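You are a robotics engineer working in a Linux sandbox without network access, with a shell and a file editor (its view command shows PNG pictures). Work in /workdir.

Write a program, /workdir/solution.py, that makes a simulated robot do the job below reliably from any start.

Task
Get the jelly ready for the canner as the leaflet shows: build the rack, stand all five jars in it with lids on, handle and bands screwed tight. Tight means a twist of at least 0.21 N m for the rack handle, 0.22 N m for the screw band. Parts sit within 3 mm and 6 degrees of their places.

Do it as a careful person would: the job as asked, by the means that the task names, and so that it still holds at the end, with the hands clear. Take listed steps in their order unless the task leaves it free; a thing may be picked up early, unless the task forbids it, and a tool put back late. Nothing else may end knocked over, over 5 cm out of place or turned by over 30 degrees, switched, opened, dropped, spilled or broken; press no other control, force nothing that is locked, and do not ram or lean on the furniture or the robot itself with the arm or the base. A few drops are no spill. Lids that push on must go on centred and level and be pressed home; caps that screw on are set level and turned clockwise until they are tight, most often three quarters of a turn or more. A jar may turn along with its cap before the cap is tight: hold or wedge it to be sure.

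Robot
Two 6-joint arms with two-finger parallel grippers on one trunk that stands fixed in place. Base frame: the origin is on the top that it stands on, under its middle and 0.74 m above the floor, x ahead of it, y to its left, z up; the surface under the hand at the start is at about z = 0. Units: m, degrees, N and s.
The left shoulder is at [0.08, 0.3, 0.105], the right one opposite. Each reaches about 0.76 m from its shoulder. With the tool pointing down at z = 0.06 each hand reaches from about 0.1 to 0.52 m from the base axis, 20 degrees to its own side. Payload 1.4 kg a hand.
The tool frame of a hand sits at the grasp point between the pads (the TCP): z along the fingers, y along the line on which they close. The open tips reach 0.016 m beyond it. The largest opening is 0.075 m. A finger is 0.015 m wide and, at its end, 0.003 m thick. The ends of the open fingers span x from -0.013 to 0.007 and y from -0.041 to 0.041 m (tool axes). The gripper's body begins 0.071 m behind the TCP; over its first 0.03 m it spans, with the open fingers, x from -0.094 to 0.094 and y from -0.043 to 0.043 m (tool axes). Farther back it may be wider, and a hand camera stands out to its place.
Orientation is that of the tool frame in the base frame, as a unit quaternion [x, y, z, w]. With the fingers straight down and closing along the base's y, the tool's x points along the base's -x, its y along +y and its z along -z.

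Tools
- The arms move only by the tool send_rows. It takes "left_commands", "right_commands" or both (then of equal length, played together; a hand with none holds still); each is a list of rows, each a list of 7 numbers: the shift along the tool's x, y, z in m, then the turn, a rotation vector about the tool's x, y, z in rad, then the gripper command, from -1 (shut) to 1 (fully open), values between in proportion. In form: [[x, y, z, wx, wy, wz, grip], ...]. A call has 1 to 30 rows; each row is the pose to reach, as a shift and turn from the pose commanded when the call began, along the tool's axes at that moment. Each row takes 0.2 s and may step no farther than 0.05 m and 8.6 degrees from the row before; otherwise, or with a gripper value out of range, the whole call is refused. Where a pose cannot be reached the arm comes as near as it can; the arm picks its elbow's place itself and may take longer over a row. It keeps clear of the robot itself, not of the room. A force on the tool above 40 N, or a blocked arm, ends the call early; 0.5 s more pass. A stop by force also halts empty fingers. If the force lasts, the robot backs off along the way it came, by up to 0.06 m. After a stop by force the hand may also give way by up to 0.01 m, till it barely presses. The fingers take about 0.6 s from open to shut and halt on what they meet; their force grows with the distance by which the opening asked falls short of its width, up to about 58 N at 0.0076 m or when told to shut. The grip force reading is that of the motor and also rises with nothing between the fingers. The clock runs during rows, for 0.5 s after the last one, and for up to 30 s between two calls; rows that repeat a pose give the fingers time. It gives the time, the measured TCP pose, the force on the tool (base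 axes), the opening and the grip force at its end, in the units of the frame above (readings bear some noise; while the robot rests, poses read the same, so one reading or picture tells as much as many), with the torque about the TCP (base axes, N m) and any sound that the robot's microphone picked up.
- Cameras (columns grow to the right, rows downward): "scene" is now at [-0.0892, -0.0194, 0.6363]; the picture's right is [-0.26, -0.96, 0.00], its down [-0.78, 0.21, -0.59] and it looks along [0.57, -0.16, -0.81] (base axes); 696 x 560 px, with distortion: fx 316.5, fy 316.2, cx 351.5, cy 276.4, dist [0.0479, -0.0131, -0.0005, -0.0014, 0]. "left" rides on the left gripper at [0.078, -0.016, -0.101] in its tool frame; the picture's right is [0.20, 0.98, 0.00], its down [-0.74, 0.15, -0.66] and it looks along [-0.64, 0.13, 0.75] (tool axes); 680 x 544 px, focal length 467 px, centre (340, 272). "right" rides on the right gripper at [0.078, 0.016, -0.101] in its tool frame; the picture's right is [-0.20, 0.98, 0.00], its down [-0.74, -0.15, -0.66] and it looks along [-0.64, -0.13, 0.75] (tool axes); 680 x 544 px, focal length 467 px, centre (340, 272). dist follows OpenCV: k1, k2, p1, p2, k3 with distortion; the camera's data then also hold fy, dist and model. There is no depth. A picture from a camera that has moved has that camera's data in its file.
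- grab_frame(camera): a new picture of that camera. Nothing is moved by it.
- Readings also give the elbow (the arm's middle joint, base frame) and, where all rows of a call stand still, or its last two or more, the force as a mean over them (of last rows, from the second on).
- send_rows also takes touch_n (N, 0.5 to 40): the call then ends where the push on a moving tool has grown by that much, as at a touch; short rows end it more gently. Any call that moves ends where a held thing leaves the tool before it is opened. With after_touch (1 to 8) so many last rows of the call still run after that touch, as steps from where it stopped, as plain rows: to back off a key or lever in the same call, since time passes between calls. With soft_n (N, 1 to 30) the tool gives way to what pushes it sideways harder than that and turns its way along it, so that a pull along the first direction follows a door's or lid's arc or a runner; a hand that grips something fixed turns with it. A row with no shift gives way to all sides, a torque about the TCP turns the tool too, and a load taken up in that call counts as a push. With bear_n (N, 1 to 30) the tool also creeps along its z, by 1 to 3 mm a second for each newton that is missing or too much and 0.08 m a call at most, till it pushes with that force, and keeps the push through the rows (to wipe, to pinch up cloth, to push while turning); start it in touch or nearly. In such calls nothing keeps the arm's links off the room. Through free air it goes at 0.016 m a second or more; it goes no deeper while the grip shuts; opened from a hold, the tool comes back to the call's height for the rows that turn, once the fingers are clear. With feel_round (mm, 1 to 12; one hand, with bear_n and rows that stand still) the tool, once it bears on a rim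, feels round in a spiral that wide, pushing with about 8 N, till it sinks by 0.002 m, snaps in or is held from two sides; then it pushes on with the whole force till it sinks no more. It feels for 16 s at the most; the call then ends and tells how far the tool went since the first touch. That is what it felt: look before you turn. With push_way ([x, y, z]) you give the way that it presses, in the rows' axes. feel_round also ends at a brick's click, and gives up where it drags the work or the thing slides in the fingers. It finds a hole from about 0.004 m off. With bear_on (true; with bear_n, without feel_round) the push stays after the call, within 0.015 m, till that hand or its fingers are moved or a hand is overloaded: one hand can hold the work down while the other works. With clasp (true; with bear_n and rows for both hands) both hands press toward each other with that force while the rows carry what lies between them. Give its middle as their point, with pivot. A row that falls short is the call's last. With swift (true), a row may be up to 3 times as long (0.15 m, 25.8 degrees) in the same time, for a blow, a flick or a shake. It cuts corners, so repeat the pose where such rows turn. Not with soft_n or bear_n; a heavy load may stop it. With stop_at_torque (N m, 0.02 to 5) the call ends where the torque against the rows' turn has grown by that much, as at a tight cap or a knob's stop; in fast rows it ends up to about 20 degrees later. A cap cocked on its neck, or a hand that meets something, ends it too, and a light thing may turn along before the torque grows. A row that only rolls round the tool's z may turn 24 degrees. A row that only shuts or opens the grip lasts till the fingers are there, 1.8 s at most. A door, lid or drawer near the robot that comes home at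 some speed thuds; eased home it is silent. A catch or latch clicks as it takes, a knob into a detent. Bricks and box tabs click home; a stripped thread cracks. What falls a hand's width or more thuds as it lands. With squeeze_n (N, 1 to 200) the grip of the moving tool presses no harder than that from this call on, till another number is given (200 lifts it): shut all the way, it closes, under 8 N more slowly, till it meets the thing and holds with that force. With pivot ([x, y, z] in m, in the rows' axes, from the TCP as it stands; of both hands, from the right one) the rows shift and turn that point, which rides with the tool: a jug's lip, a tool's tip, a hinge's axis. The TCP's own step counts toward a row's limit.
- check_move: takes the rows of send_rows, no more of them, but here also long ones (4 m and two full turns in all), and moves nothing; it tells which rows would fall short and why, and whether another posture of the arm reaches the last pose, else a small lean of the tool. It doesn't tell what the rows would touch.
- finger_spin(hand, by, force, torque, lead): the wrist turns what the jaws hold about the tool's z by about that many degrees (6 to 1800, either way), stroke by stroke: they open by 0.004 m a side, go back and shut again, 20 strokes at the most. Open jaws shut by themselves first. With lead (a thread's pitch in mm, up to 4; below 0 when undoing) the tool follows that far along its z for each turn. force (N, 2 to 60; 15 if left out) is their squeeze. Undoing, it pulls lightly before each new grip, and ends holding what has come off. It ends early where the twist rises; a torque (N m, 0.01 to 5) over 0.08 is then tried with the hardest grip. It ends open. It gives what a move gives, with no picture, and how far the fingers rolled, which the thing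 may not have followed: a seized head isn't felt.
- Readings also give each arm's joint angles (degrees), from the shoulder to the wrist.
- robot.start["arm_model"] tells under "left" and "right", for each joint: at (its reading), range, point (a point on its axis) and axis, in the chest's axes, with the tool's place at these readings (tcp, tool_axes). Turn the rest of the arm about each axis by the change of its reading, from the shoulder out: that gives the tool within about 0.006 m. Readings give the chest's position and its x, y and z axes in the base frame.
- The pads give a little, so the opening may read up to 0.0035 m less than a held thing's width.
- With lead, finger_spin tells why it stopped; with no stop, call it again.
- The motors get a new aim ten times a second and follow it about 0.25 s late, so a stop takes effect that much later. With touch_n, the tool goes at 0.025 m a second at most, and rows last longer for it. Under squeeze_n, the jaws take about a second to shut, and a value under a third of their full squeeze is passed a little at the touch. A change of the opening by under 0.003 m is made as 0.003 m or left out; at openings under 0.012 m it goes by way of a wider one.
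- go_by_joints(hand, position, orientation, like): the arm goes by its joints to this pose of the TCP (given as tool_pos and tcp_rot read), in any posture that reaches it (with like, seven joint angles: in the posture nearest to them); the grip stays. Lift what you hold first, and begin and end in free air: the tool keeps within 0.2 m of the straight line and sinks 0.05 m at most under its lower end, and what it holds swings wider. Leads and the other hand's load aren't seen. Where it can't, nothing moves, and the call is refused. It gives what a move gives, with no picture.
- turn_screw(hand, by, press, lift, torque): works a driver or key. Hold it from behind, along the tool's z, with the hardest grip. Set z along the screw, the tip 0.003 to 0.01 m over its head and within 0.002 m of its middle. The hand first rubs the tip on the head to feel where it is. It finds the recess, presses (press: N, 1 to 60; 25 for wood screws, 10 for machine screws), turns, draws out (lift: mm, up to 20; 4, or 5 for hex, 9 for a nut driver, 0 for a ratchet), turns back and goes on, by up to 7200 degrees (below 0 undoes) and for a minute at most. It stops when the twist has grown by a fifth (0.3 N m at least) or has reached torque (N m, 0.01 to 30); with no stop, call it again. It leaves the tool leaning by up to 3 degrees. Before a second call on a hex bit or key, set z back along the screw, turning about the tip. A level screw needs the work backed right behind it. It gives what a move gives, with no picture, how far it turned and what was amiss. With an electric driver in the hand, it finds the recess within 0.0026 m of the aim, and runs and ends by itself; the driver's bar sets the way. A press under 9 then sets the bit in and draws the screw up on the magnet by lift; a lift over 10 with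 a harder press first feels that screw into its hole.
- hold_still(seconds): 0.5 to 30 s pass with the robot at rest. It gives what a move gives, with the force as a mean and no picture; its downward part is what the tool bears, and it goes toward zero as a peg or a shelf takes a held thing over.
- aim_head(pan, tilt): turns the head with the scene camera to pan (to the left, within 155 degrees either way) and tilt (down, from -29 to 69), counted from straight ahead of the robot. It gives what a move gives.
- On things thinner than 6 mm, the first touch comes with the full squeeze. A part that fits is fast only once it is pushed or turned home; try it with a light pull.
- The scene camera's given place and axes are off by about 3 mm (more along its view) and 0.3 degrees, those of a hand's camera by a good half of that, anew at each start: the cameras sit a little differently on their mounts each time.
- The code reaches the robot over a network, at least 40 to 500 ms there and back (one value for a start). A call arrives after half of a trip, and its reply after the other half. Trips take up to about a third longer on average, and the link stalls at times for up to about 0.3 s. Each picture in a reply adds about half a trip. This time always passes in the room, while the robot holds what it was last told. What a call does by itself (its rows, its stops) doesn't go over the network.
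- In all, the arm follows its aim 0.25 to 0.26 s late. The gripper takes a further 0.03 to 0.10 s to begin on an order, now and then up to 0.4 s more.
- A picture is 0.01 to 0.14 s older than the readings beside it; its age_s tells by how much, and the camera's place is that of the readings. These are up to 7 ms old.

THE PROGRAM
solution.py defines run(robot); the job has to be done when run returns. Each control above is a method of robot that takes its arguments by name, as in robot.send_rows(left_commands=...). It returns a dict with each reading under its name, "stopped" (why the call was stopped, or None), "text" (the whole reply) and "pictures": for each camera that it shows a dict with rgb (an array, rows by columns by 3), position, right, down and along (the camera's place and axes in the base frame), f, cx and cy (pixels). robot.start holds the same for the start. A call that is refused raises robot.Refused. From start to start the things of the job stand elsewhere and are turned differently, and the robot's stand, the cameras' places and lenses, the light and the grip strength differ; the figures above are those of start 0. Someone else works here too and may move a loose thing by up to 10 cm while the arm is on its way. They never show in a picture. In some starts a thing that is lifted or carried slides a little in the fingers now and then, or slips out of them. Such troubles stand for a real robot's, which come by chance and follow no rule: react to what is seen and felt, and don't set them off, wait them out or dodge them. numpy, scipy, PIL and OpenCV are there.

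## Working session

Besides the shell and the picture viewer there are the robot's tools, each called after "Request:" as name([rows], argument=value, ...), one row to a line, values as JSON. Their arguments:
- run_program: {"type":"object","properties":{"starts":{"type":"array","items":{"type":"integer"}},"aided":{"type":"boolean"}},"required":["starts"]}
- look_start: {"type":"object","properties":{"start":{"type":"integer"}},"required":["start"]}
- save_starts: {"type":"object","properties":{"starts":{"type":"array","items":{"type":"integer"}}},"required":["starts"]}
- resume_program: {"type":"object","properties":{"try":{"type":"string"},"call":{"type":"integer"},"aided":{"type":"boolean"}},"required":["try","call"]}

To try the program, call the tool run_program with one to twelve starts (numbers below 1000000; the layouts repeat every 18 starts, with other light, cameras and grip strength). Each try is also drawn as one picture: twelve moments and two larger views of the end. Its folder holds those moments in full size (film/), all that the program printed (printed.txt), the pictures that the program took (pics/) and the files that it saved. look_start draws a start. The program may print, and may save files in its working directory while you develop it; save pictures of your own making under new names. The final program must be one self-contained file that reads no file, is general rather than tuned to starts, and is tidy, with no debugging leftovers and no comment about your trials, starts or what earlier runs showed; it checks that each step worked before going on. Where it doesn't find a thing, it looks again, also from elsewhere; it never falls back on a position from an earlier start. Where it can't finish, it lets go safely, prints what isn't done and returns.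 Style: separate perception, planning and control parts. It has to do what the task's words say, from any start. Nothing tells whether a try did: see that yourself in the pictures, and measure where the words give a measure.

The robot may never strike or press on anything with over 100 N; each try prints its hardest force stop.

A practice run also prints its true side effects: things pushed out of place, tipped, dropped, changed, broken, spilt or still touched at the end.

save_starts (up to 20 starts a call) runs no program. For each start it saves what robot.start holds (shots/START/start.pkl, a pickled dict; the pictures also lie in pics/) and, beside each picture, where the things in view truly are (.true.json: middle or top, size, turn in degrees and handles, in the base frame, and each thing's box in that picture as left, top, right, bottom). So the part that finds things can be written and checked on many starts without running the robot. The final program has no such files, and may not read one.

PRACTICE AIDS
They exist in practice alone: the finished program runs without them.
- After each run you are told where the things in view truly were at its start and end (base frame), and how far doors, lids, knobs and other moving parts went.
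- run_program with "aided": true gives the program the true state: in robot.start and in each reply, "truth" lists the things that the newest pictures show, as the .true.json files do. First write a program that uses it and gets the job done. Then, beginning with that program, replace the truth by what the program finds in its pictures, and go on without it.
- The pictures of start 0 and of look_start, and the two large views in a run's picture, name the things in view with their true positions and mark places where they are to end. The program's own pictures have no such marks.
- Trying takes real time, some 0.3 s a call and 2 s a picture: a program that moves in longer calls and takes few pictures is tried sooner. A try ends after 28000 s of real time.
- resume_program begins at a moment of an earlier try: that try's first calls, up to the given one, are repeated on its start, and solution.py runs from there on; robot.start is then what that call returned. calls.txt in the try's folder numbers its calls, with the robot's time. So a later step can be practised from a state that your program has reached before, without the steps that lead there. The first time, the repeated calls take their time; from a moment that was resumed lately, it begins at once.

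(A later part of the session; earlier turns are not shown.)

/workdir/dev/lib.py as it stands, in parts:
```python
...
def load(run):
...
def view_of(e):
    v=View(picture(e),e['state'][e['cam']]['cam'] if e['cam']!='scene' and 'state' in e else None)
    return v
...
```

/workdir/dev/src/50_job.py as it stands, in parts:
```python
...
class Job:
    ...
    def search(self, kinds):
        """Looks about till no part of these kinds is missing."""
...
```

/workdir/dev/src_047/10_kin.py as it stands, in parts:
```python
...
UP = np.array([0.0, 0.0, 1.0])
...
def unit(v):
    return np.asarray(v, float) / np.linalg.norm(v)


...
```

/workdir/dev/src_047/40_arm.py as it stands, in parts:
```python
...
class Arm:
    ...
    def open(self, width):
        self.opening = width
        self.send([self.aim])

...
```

View /workdir/tmp/o.png

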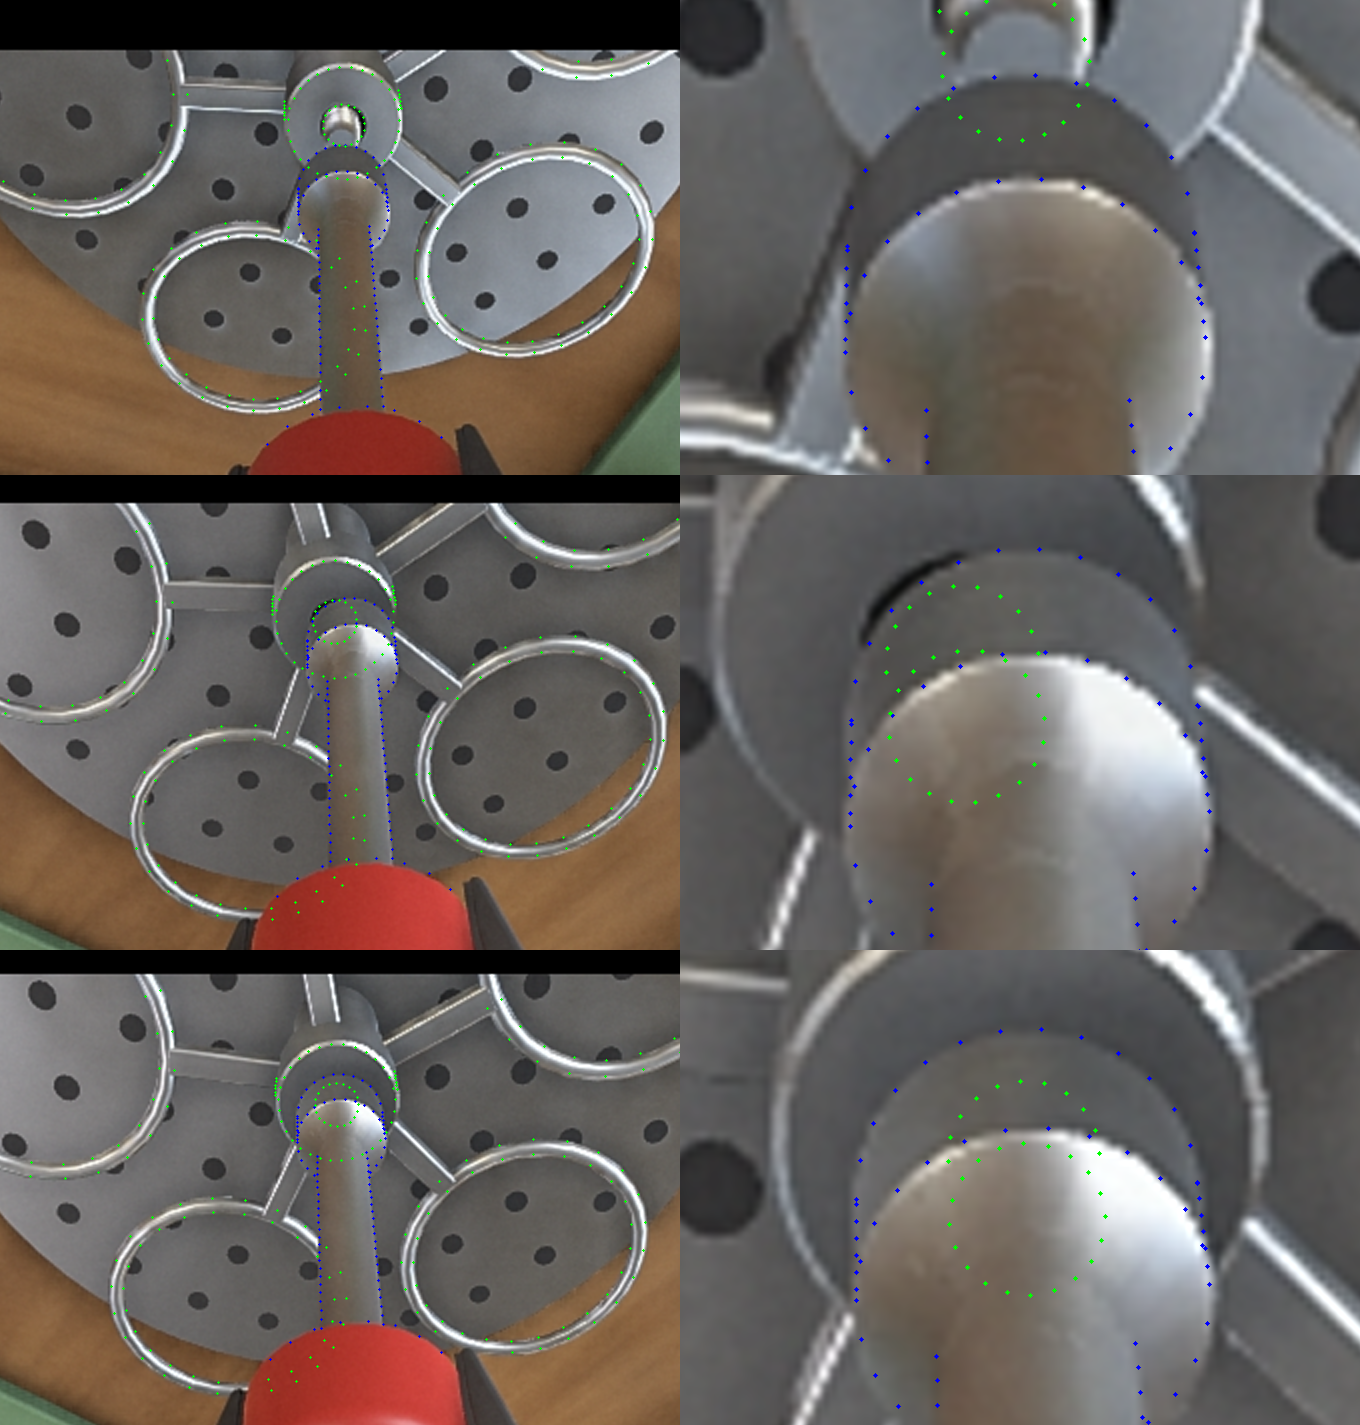

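```bash
cd /workdir && cat > tmp/hs.py <<'EOF'
exec(open('/workdir/dev/lib.py').read())
import re
for f in sorted(glob.glob('/workdir/runs/04[467]*/notes.txt')):
    run=f.split('/')[-2]; L=[l for l in open(f) if 'turned on' in l]
    if not L: continue
    log,P=load(run); print(run,end=': ')
    for l in L:
        n=int(l.split()[2][1:]); e=P[n]; v=view_of(e)
        foot=np.array(re.search(r'foot=\[(.*?)\]',l)[1].split(),float); z=int(re.search(r' z(\d+) y',l)[1])
        st=e['state'][e['cam']]; F=(st['tool']@st['cargo'][1])[:3,3]; ray=unit(F-v.eye)
        lvl=foot-ray*(foot[2]+1)/ray[2]; a=unit(ray*(1,1,0)); b=np.cross(UP,a)
        print('z%d[dz%.1f raw %.1f | %.1f %.1f s%.0f]'%(z,foot[2],foot@a,lvl@a,lvl@b,np.degrees(np.arccos(-ray[2]))),end=' ')
    print()
EOF
python3 tmp/hs.py
```

```text
044_start112: z51[dz-3.2 raw 0.6 | -0.5 0.2 s26] 
044_start113: z53[dz-1.6 raw 0.3 | 0.0 2.3 s28] z51[dz-1.8 raw -0.4 | -0.8 -0.1 s27] 
044_start114: z51[dz-5.2 raw 0.8 | -1.5 -0.4 s29] 
044_start115: z53[dz-3.2 raw -1.4 | -2.5 2.8 s27] z52[dz-2.9 raw -0.3 | -1.3 1.7 s26] z51[dz-2.8 raw 0.1 | -0.8 -0.2 s27] 
044_start116: z51[dz-2.0 raw -0.6 | -1.1 0.1 s27] 
044_start117: z51[dz-1.9 raw -0.0 | -0.5 0.2 s30] 
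044_start118: z51[dz-1.7 raw -0.5 | -0.8 -0.2 s27] 
044_start119: z51[dz-4.3 raw 1.0 | -0.6 -0.0 s26] 
044_start120: z51[dz-4.8 raw 1.3 | -0.7 0.2 s28] 
044_start121: z53[dz-3.8 raw -1.9 | -3.3 2.1 s27] z53[dz-3.9 raw -0.5 | -2.0 0.9 s27] z53[dz-2.6 raw -3.5 | -4.3 3.4 s26] z53[dz-3.3 raw -2.4 | -3.6 1.9 s26] z53[dz-4.4 raw -5.0 | -6.7 -0.1 s26] z52[dz-4.5 raw -5.3 | -7.1 -1.5 s27] z52[dz-4.6 raw -4.6 | -6.4 -1.2 s27] z51[dz-6.3 raw 1.8 | -0.9 0.0 s27] z53[dz-4.9 raw -6.4 | -8.4 -0.3 s27] z51[dz-6.1 raw 1.6 | -1.0 -0.1 s27] z51[dz-3.7 raw 0.0 | -1.5 -0.4 s30] 
044_start123: z53[dz-2.1 raw 1.5 | 0.8 4.1 s33] z53[dz-1.9 raw -2.4 | -2.9 3.3 s29] z51[dz-2.5 raw 0.6 | -0.3 -0.2 s28] 
044_start127: z53[dz3.7 raw 1.7 | 4.0 -3.5 s26] z53[dz1.8 raw -0.3 | 1.1 -4.6 s26] z51[dz-0.2 raw -1.7 | -1.3 0.5 s25] z51[dz-0.5 raw -2.3 | -2.1 -0.6 s24] z51[dz-1.0 raw -1.9 | -1.9 -0.9 s25] z52[dz-2.5 raw 1.1 | 0.3 4.4 s29] z51[dz-2.0 raw -0.1 | -0.6 -0.1 s29] 
046_start128: z53[dz-2.7 raw -3.6 | -4.6 4.1 s32] z52[dz-2.1 raw -0.4 | -1.0 5.2 s31] z52[dz0.4 raw -3.0 | -2.2 1.6 s31] z51[dz-2.1 raw -0.0 | -0.7 -0.6 s32] 
046_start130: z51[dz-0.8 raw -0.8 | -0.6 -0.0 s29] 
046_start131: z51[dz-0.1 raw -1.0 | -0.6 -0.3 s27] 
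046_start132: z53[dz-4.0 raw -1.6 | -3.3 2.4 s30] z51[dz-1.9 raw -0.5 | -1.1 -0.0 s31] 
046_start133: z51[dz-3.5 raw 0.6 | -0.7 -0.0 s27] 
046_start134: z52[dz-3.5 raw 0.6 | -0.7 4.2 s27] z53[dz-4.0 raw -1.1 | -2.6 2.3 s27] z53[dz-4.3 raw -1.5 | -3.1 1.9 s27] z53[dz-4.3 raw 0.4 | -1.3 2.1 s28] z51[dz-5.8 raw 1.6 | -1.2 0.0 s30] z51[dz-6.2 raw 2.5 | -0.6 0.4 s31] z51[dz-6.1 raw -0.4 | -3.4 -0.9 s30] 
046_start135: z51[dz-2.5 raw -0.0 | -0.8 0.1 s26] 
046_start137: z51[dz-6.3 raw 1.2 | -1.4 0.3 s26] 
046_start138: z51[dz-1.1 raw -0.6 | -0.7 -0.2 s30] 
046_start139: z53[dz-3.6 raw 0.4 | -0.9 4.2 s27] z53[dz-4.4 raw -2.8 | -4.4 2.3 s26] z53[dz-4.2 raw -4.2 | -5.8 1.8 s27] z53[dz-4.1 raw -3.4 | -5.0 0.3 s27] z53[dz-4.3 raw -1.4 | -3.1 1.9 s28] z53[dz-4.2 raw -2.3 | -3.9 2.4 s27] z53[dz-4.5 raw -0.9 | -2.7 -0.2 s27] z53[dz-3.0 raw -2.1 | -3.1 3.9 s26] z53[dz-3.6 raw -6.4 | -7.7 2.7 s27] z51[dz-5.9 raw 1.4 | -1.1 0.3 s27] z51[dz-6.3 raw 1.5 | -1.3 0.4 s28] z53[dz-3.9 raw 2.2 | 0.7 2.6 s28] z51[dz-6.6 raw 1.3 | -1.6 0.2 s27] 
047_start129: z51[dz-2.9 raw 0.6 | -0.3 -0.0 s26] 
047_start130: z53[dz-3.5 raw 1.4 | 0.1 3.0 s27] z53[dz-3.7 raw -0.6 | -1.9 3.0 s25] z53[dz-3.9 raw -1.4 | -2.8 0.2 s26] z51[dz-6.0 raw 1.6 | -0.9 0.1 s26] z51[dz-5.4 raw 1.4 | -0.8 0.1 s26] z53[dz-3.7 raw -2.1 | -3.4 0.7 s26] z53[dz-4.0 raw -4.7 | -6.2 -2.4 s26] z53[dz-3.8 raw -3.0 | -4.3 -0.3 s26] z53[dz-2.7 raw -0.8 | -1.8 2.5 s29] z52[dz0.4 raw 1.2 | 2.1 4.4 s31] z52[dz-1.0 raw -2.0 | -2.0 4.0 s29] z51[dz-2.0 raw -0.2 | -0.7 0.2 s26] 
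047_start132: z53[dz-2.1 raw -1.2 | -1.8 2.7 s30] z52[dz-1.5 raw -0.9 | -1.2 2.5 s31] z52[dz-2.0 raw -1.7 | -2.3 1.1 s32] z53[dz-2.8 raw -3.6 | -4.7 2.3 s30] z53[dz-2.8 raw -1.9 | -2.9 3.0 s30] z53[dz-2.7 raw -4.1 | -5.1 -0.0 s29] z51[dz-5.6 raw 1.5 | -1.2 -0.1 s30] z52[dz-4.4 raw -3.0 | -5.1 0.8 s31] z51[dz-6.7 raw 2.3 | -1.3 -0.7 s32] z53[dz-4.5 raw -3.5 | -5.8 -2.3 s32] z51[dz-6.4 raw 1.8 | -1.7 -1.1 s33] z53[dz-3.2 raw -1.7 | -2.9 3.0 s29] z51[dz-0.7 raw -0.6 | -0.5 -0.2 s31] 
047_start134: z51[dz-1.4 raw -0.3 | -0.5 0.0 s27] 
047_start135: z51[dz-4.4 raw 0.9 | -0.7 -0.0 s26] 
047_start140: z51[dz-0.3 raw -1.3 | -0.8 -0.0 s34] 
047_start141: z52[dz-0.2 raw 4.0 | 4.5 -3.4 s33] z53[dz-2.4 raw -5.1 | -6.0 -3.6 s32] z53[dz-2.1 raw -0.7 | -1.3 2.9 s30] z52[dz-2.3 raw -5.5 | -6.3 3.9 s32] z53[dz-2.1 raw -2.4 | -3.1 1.5 s32] z51[dz-2.2 raw 0.0 | -0.7 0.0 s29] 
047_start142: z51[dz-1.9 raw -0.3 | -0.8 -0.0 s28] 
047_start143: z53[dz-0.1 raw -1.0 | -0.6 2.3 s27] z53[dz-0.4 raw -4.2 | -3.9 -0.1 s27] z51[dz-2.2 raw -0.1 | -0.7 -0.1 s28] 
047_start144: z51[dz-5.1 raw 1.2 | -0.8 -0.2 s26] 
047_start145: z51[dz-4.4 raw 1.0 | -0.7 0.1 s27] 
```

```bash
cd /workdir && cat > tmp/tries.py <<'EOF'
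import glob,re,sys,collections
T=collections.defaultdict(list); S=collections.defaultdict(list)
for f in sorted(glob.glob('/workdir/runs/'+sys.argv[1]+'*/notes.txt')):
    run=f.split('/')[-2][9:]; kind=None; n=0
    for l in open(f):
        m=re.search(r' HOP (sealed jar|\w+)| (LIFT) ',l)
        if m:
            if kind and n: T[kind].append(n)
            kind=m[1] or 'sealed jar'; n=0
        if ' lowered ' in l: n+=1
        m=re.search(r'^ *(\d+) \S+ (\S+) SETBACK (.*?)( \w+:\d+|$)',l)
        if m: S[re.sub('left|right|row \d+','',m[3])[:60]].append(run+':'+m[2])
    if kind and n: T[kind].append(n)
for k,v in T.items(): print(k,sorted(collections.Counter(v).items()))
for k,v in sorted(S.items(),key=lambda x:-len(x[1])): print(len(v),k,*v[:9])
EOF
python3 tmp/tries.py 047
```

```text
spacer [(1, 10), (2, 2)]
divider [(1, 18), (2, 2), (3, 1)]
handle [(1, 13), (2, 3), (3, 2), (8, 2)]
jar [(1, 52), (2, 3)]
lid [(1, 55), (4, 2)]
band [(1, 22), (2, 5), (3, 10), (4, 10), (5, 2), (6, 2), (12, 1)]
sealed jar [(1, 50), (2, 1), (4, 1)]
21 no lid is within reach 134:p162 134:p190 134:p218 134:p245 134:p276 134:p304 134:p480 140:p152 140:p187
13 the  arm was stopped: stopped in  ( hand): the held thing  t 129:p239 129:p254 130:p265 130:p280 132:p377 134:p104 134:p396 134:p457 135:p91
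9 the divider doesn't sit well 130:p64 130:p85 132:p54 132:p73 132:p111 132:p128 136:p65 141:p42 141:p60
9 the handle is not where it was 136:p34 136:p75 136:p94 136:p109 136:p123 136:p137 136:p151 136:p169 136:p199
6 the fingers missed the lid 144:p200 144:p205 144:p210 144:p242 144:p247 144:p252
4 the lid doesn't sit well 130:p209 132:p393 140:p117 140:p482
4 the  arm finds no free way 132:p20 132:p178 135:p86 140:p86
3 the band or its place doesn't show 134:p318 144:p183 144:p194
2 the handle doesn't go into its place 130:p52 132:p103
2 the fingers missed the jar 130:p134 135:p76
2 the lid doesn't go into its place 132:p214 142:p110
2 the spacer lies otherwise than it seemed to 140:p17 143:p17
2 the lid is not where it was 140:p121 140:p184
1 the band has swivelled in the fingers 130:p349
1 the hand doesn't get to the band 132:p372
1 the rack doesn't show 134:p310
1 the lid lies otherwise than it seemed to 134:p452
1 the lid or its place doesn't show 140:p493
1 the band is not where it was 141:p259
1 the fingers missed the sealed jar 143:p239/workdir/tmp/tries.py:12: SyntaxWarning: invalid escape sequence '\d'
  if m: S[re.sub('left|right|row \d+','',m[3])[:60]].append(run+':'+m[2])
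```

```bash
cd /workdir && wc -l dev/src/* && cat dev/src/50_job.py
```

```text
    17 dev/src/00_head.py
   159 dev/src/10_kin.py
   215 dev/src/20_view.py
   261 dev/src/21_fit.py
    38 dev/src/22_hand.py
   157 dev/src/23_parts.py
    93 dev/src/24_survey.py
   274 dev/src/25_world.py
   223 dev/src/26_close.py
    81 dev/src/27_fallen.py
   217 dev/src/30_room.py
   285 dev/src/31_plan.py
   266 dev/src/40_arm.py
   366 dev/src/41_hand.py
   406 dev/src/50_job.py
  3058 total
# ---------------------------------------------------------------------------
# The job
# ---------------------------------------------------------------------------

ATTEMPTS, MOST_SETBACKS = 6, 40    # for one step in a row, and in all
FREE_RUN, MOST_RUN = np.radians([1100, 2400])    # turning of the handle: till it may get tight, and at most
MOST_WRINGS = 12    # strokes on a band while the other hand holds the jar
RUN_DOWN = np.radians(450)    # what a band takes from the top of its thread to the lid


class Job:
    def __init__(self, robot):
        self.link, self.world = Link(robot), World()
        self.hands = {side: Hand(self.link, side, self.world) for side in SIDES}
        self.head_home = self.head = tuple(robot.start['head pan, tilt'])
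        self.setbacks = 0
        self.shunned = Counter()    # extra costs of the grasps that have failed

    @property
    def planner(self):
        return Planner(self.world, {side: hand.model for side, hand in self.hands.items()}, self.shunned)

    def use(self, side):
        """One hand, with the other out of its way."""
        self.hands[opposite(side)].park()
        return self.hands[side]

    def park_both(self):
        for hand in self.hands.values():
            hand.park()

    # Looking about

    def head_view(self, pan=0, tilt=0):
        aim = self.head_home[0] + pan, min(self.head_home[1] + tilt, 68)
        if aim != self.head:
            self.head = aim
            self.link.call('aim_head', pan=aim[0], tilt=aim[1])
        view = View(self.link.picture('scene'))
        hide_robot(view, self.hands.values())
        return view

    def head_views(self):
        yield from (self.head_view(*aim) for aim in ((0, 0), (30, 8), (-30, 8), (0, -15)))

    def hand_views(self, side, tools, room):
        """Views from these poses, or from a little higher where something is in the way."""
        hand = self.hands[side]
        hand.opening = FULL_OPENING
        for tool in tools:
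            raised = (backed(tool, 0, rise) for rise in (0, 0.02, 0.04))
            if (free := next((tool for tool in raised if hand.mover.crowding(tool, room)[0] < 2), None)) is not None:
                self.use(side).go(free, room)
                yield hand.look()

    def views_of(self, middle):
        """Views of a spot from several sides, by the hand that is better placed for it."""
        tools = {side: list(plate_lookouts(hand.model, middle)) for side, hand in self.hands.items()}
        side = min(SIDES, key=lambda side: distance(BASES[side], middle) - min(len(tools[side]), 5))
        yield from self.hand_views(side, tools[side], Room(self.world.columns()))

    def rack_views(self):
        return self.views_of(self.world.rack[:3, 3])

    def all_views(self):
        """Views of the table, the likeliest to show something new first."""
        heads = self.head_views()
        for chosen, count in ((slice(1), 1), (slice(1, None), 3)):
            self.park_both()
            yield from itertools.islice(heads, count)
            for side, hand in self.hands.items():
                yield from self.hand_views(side, list(lookouts(hand.model))[chosen], Room(self.world.columns()))
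        yield from self.rack_views()

    def examine(self, kinds):
        """Looks at each doubtful part of these kinds from several sides, to see if it is there and how it lies."""
        world = self.world
        for part in [part for part in world.loose if part.doubtful and part.kind in kinds]:
            middle = part.middle * (1, 1, 0)
            views = list(self.views_of(middle))
            if found := len(views) > 1 and find_fallen(views, world, part.kind, middle):
                world.loose.remove(part)
                world.accept(found)
            else:
                world.lose(part)
            self.park_both()

    def search(self, kinds):
        """Looks about till no part of these kinds is missing."""
        world, views = self.world, self.all_views()
        while any(map(world.missing, kinds)) and (view := next(views, None)):
            world.update(view)
            note('survey', world=world)  #dev
            self.examine(kinds)
        for kind in filter(world.missing, kinds):
            if kind.paint and kind in world.upset:
                world.suspect(kind, world.rack[:3, 3])
                self.examine([kind])
            if not world.lying_about(kind):
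                world.pardon(kind)
        world.unsought -= set(kinds)

    def find_rack(self):
        """Looks afresh where the rack stands and how it is turned. Returns the view that showed it."""
        self.park_both()
        self.world.follow_plate(self.head_view())
        for view in self.rack_views():
            if locate_rack(view, self.world, wide=True) is not None:
                return view
        raise Setback("the rack doesn't show")

    # Getting ready

    def clear_view(self):
        """Lifts the hands and swings the arms aside."""
        for swing in (0, 1):
            for hand in self.hands.values():
                q = solve_joints(hand.side, parked(hand.side)) * (swing, 1, 1, 1, 1, 1)
                hand.drive(hand.q, q, 5 + 9 * swing)

    def find_table(self):
        for view in self.head_views():
            if self.world.find_furniture(view):
                self.world.update(view)
                note('survey', world=self.world)  #dev
                return
        raise Setback("the rack plate, the mats or the leaflet don't show")

    def calibrate(self):
        """Finds out, by looking at the plate in several postures, where the hands and their cameras truly are."""
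        middle, sightings, guesses = self.world.rack[:3, 3], [], {}
        room = Room([(outline, radius + 0.015, height + 0.025) for outline, radius, height in self.world.columns()])
        for side, hand in self.hands.items():
            views, count = [], len(sightings)
            for view in self.hand_views(side, plate_lookouts(hand.model, middle), room):
                views.append(view)
                if sighting := sight_plate(view, middle):
                    read = solve_joints(side, view.told @ inverse(camera_mount(side)))
                    sightings.append(dict(side=side, read=read, ways=hand.ways.copy(), plate=sighting[0]))
            hand.go(parked(side), room)
            if len(sightings) < count + 4 or (mount := find_mount(side, views)) is None:
                self.find_table()
                raise Setback(f"the {side} hand's camera doesn't show the plate and the fingers well enough")
            guesses[side] = ArmModel(side, mount, hand.model.home)
            hand.wood = np.median([view.wood for view in views], 0)
        models, plate, errors = calibrate(sightings, guesses, middle)
        note('calibrated', errors=errors * 1e3, moved=(plate[:2, 3] - middle[:2]) * 1e3, truth=('plate', plate))  #dev
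        if errors.max() > 0.004:
            self.find_table()
            raise Setback('the sightings of the plate disagree')
        for side, hand in self.hands.items():
            hand.model = models[side]
        self.world.rack = plate @ RACK_ON_PLATE

    # The steps of the leaflet

    def install(self, kind):
        """Gets one more part of a kind into the rack, by way of resting spots if need be."""
        world = self.world
        for _ in range(5):
            if kind not in world.unsought:
                world.update(self.head_view())
            self.examine([kind])
            if kind in world.unsought or not world.lying_about(kind):
                self.search([kind])
            if not world.open_places(kind):
                return
            if (hop := self.planner.next_hop(kind, world.open_places(kind))) is None:
                world.doubt(kind)
                raise Setback(f'no {kind.name} is within reach')
            note('HOP', kind.name, hop=hop)  #dev
            hand, hop.part.frame, place = self.use(hop.side), hop.frame, hop.spot.place
            with self.trying(kind, hop.side, hop.lean):
                hand.take(hop.part, hop.grip, hop.tool)
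                under = world.place_under(hop.part) if kind is BAND else None
                if under in world.open_places(BAND) and hand.jar_follows(under):
                    return hand.leave_in(under)
                hand.lift()
                if place is None:
                    hand.set_down(hop.spot)
                else:
                    hand.put_in(place, self.planner.seat_room(kind, place))
                    return self.check_seat(hand.look(), kind, place)
        raise Setback(f'the {kind.name} gets no nearer to its place')

    @contextmanager
    def trying(self, *grasp_key):
        """Makes a grasp less likely to be chosen again if what is done with it fails."""
        try:
            yield
        except Setback:
            self.shunned[grasp_key] += 0.6
            raise

    def check_seat(self, view, kind, place):
        """Makes sure that a part sits well in the rack. One that doesn't counts as loose again."""
        world = self.world
        stood = world.placed[kind, place]
        if not sits_well(kind, off := measure_seated(view, world, kind, place)):
            note('second look', kind.name, off=off)  #dev
            world.placed[kind, place] = stood
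            self.find_rack()
            offs = (measure_seated(view, world, kind, place) for view in self.rack_views())
            off = next((off for off in offs if off is not None), off)
        note('SEATED', kind.name, place=place, off=off, truth=(kind, world.rack @ world.seat(kind, place)), truth2=(JAR if kind in (LID, BAND) else 'plate', world.rack @ world.seat(kind, place)))  #dev
        if not sits_well(kind, off):
            world.unseat(kind, place)
            raise Setback(f"the {kind.name} doesn't sit well")

    @contextmanager
    def turning(self, kind, place):
        """Brings a hand to a part in the rack that is to be turned.

        Gives the hand, the part, the tool's pose in its frame and the angle of a stroke."""
        part = Part(kind, self.world.rack @ self.world.placed[kind, place])
        if (turning := self.planner.turning(kind, place, part.frame)) is None:
            raise Setback(f'no room to turn the {kind.name}')
        side, lean, tool, angle = turning
        note('TURNING', side, deg=np.degrees(angle), q=np.degrees(solve_joints(side, tool)))  #dev
        hand = self.use(side)
        hand.opening = kind.grips[0].width + TURNING_PLAY
        hold = inverse(part.frame) @ tool
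        with self.trying(kind, place, side, lean):
            for back in (0.025, 0.01):
                hand.go(backed(part.frame @ hold, back))
                if not hand.sight(part, place):
                    hand.retreat()
                    self.check_seat(hand.look(), kind, place)
                    raise Setback(f"the {kind.name} doesn't show in its place")
            yield hand, part, hold, angle

    def tighten_handle(self, place):
        """Screws the handle down, feeling for the twist, and bearing on the plate so that it doesn't turn along."""
        with self.turning(HANDLE, place) as (hand, part, hold, angle):
            for _ in range(int(MOST_RUN / angle)):
                self.world.handle_turn += angle
                near_end = self.world.handle_turn > FREE_RUN
                halts = np.linspace(0, angle, int(angle / 0.18) + 2 if near_end else 3)[1:]
                if hand.stroke(part, hold, halts, 14 if near_end else 6):
                    break
                hand.sight(part, place)
            else:
                raise Setback("the handle doesn't get tight")
        note('HANDLE TIGHT', total=np.degrees(self.world.handle_turn))  #dev
        self.world.tight.add((HANDLE, place))
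        hand.retreat(0.025)
        off = measure_seated(self.find_rack(), self.world, DIVIDER, place)
        note('SEATED clamped', off=off, truth=(DIVIDER, self.world.rack), truth2=('plate', self.world.rack))  #dev

    def run_down(self, place):
        """Screws a band down as far as it goes before the jar turns along, and makes sure that it has caught."""
        with self.turning(BAND, place) as (hand, part, hold, angle):
            count, high = int(np.ceil(RUN_DOWN / angle)), part.frame[2, 3]
            for _ in range(count):
                hand.stroke(part, hold, [RUN_DOWN / count], 8)
                hand.sight(part, place)
        note('RUN DOWN', high=1e3 * high, now=1e3 * part.frame[2, 3], truth=(BAND, part.frame))  #dev
        if part.frame[2, 3] > min(high - 0.002, BAND.seat):
            hand.seize(part, BAND.grips[0], part.frame @ hold)
            del self.world.placed[BAND, place]
            if not hand.jar_follows(place):
                raise Setback("the band hasn't caught its thread")
        self.world.seal(place, part.frame)
        if hand.cargo:
            hand.let_go()

    def tighten_band(self, place):
        """Lifts a jar by its band, tightens that while the other hand holds the glass, and stands the jar back."""
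        world = self.world
        jar = Part(SEALED_JAR, world.rack @ world.placed[SEALED_JAR, place])
        room = self.planner.seat_room(SEALED_JAR, place)
        for side, lean, tool in self.planner.lifts(place)[:5]:
            if meeting := self.planner.meeting(side, inverse(tool) @ jar.frame, room):
                break
        else:
            raise Setback('the hands find no place to meet')
        note('LIFT', side, lean=lean, q=np.degrees(solve_joints(side, tool)), meet=meeting[0] @ inverse(tool) @ jar.frame)  #dev
        twister, holder = self.use(side), self.hands[opposite(side)]
        with self.trying(SEALED_JAR, side, lean):
            twister.take(jar, SEALED_JAR.grips[0], tool, (0.03,))
            del world.placed[SEALED_JAR, place]
            twister.lift()
            twister.go(meeting[0])
            jar = self.hold_glass(holder, twister, meeting[1])
            hold = inverse(twister.cargo.frame)
            for _ in range(MOST_WRINGS):
                tight = twister.wring(holder)
                twister.grip_afresh(holder, jar, hold)
                if tight:
                    break
            else:
                raise Setback("the band doesn't get tight")
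            world.tight.add((SEALED_JAR, place))
            self.withdraw(holder)
            twister.put_in(place, room)
        self.check_seat(twister.look(), SEALED_JAR, place)

    def hold_glass(self, holder, carrier, hold):
        """Grips the jar that the other hand carries. Returns the jar as it is then."""
        carrier.see_cargo()
        jar = Part(SEALED_JAR, carrier.carried)
        holder.opening = GLASS_GRIP.opening
        holder.go(backed(jar.frame @ hold, APPROACH), self.room_beside(carrier))
        for back in (APPROACH / 2, 0):
            if (seen := locate_carried(holder.look(), carrier, jar.frame)) is not None:
                jar.frame = seen
            if back:
                holder.move(backed(jar.frame @ hold, back))
        holder.close_on(jar, GLASS_GRIP, jar.frame @ hold, GLASS_GRIP.squeeze)
        return Part(SEALED_JAR, carrier.carried)

    def room_beside(self, hand):
        return Room(self.world.columns(), hand.mover.body(hand.tool, hand.q))

    def withdraw(self, hand):
        """Takes an empty hand away from whatever it is at, and parks it."""
        if travel(hand.tool, parked(hand.side)) > 0.08:
            if hand.opening < hand.width - 0.003:
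                hand.press(0)
                hand.open(min(hand.width + 0.02, FULL_OPENING))
            hand.retreat(APPROACH)
            hand.go(parked(hand.side), self.room_beside(self.hands[opposite(hand.side)]))

    # Setbacks

    def recover(self):
        """Sets down what a hand still holds and gets both arms out of the way."""
        for hand in self.hands.values():
            if hand.cargo and hand.opening:
                hand.shut(hand.grip.squeeze)
            if hand.cargo and not hand.holds(hand.grip):
                self.world.drop(Part(hand.cargo.kind, hand.carried))
                hand.cargo, hand.load = None, 0.0
        for hand in sorted(self.hands.values(), key=lambda hand: hand.cargo is not None):
            if hand.cargo:
                with suppress(Setback):
                    hand.lift()
                if (spot := self.planner.nearest_rest(hand.side, hand.cargo, hand.grip)) is None:
                    raise Setback(f'no room to set the {hand.cargo.kind.name} down')
                hand.set_down(spot)
            self.withdraw(hand)

    def clear_up(self):
        """Recovers, if need be by putting a cargo down where it is. Returns whether the hands are clear."""
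        if any(self.attempt(self.recover) for _ in range(3)):
            return True
        for hand in self.hands.values():
            if hand.cargo:
                self.attempt(hand.abandon)
        return self.persist(self.recover)

    def attempt(self, step, *arguments):
        """Tries a step. Returns whether it has worked."""
        try:
            step(*arguments)
        except Setback as setback:
            self.setbacks += 1
            print(f'Setback: {setback}.')
            note('SETBACK', str(setback), trace=True)  #dev
            return False
        return True

    def persist(self, step):
        return any(self.attempt(step) for _ in range(ATTEMPTS))

    def steps_left(self):
        """The steps that can be taken now, in the leaflet's order."""
        screwing = {HANDLE: self.tighten_handle, BAND: self.run_down, SEALED_JAR: self.tighten_band}
        for kind in (SEALED_JAR, *KINDS):
            yield from ((screwing[kind], place) for place in self.world.not_tight(kind))
            if self.world.open_places(kind):
                yield self.install, kind

    def take_steps(self):
        """Takes step after step, leaving out those that keep failing. Returns whether the robot can go on."""
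        failures = Counter()
        while step := next((step for step in self.steps_left() if failures[step] < ATTEMPTS), None):
            if self.attempt(*step):
                del failures[step]
                continue
            failures[step] += 1
            if self.setbacks > MOST_SETBACKS or not self.clear_up():
                return False
            self.attempt(self.find_rack)
        return True

    def work(self):
        self.clear_view()
        if self.persist(self.find_table) and self.persist(self.calibrate):
            self.attempt(self.search, KINDS)
            if self.take_steps():
                self.take_steps()

    def finish(self):
        """Lets go, clears the hands and says what is left undone."""
        if self.world.rack is not None:
            self.clear_up()
        undone = self.world.undone()
        print('Not done: ' + '; '.join(undone) + '.' if undone else 'The rack is built and all five jars are sealed.')


def run(robot):
    job = Job(robot)
    watch(job)  #dev
    job.attempt(job.work)
    job.finish()
```

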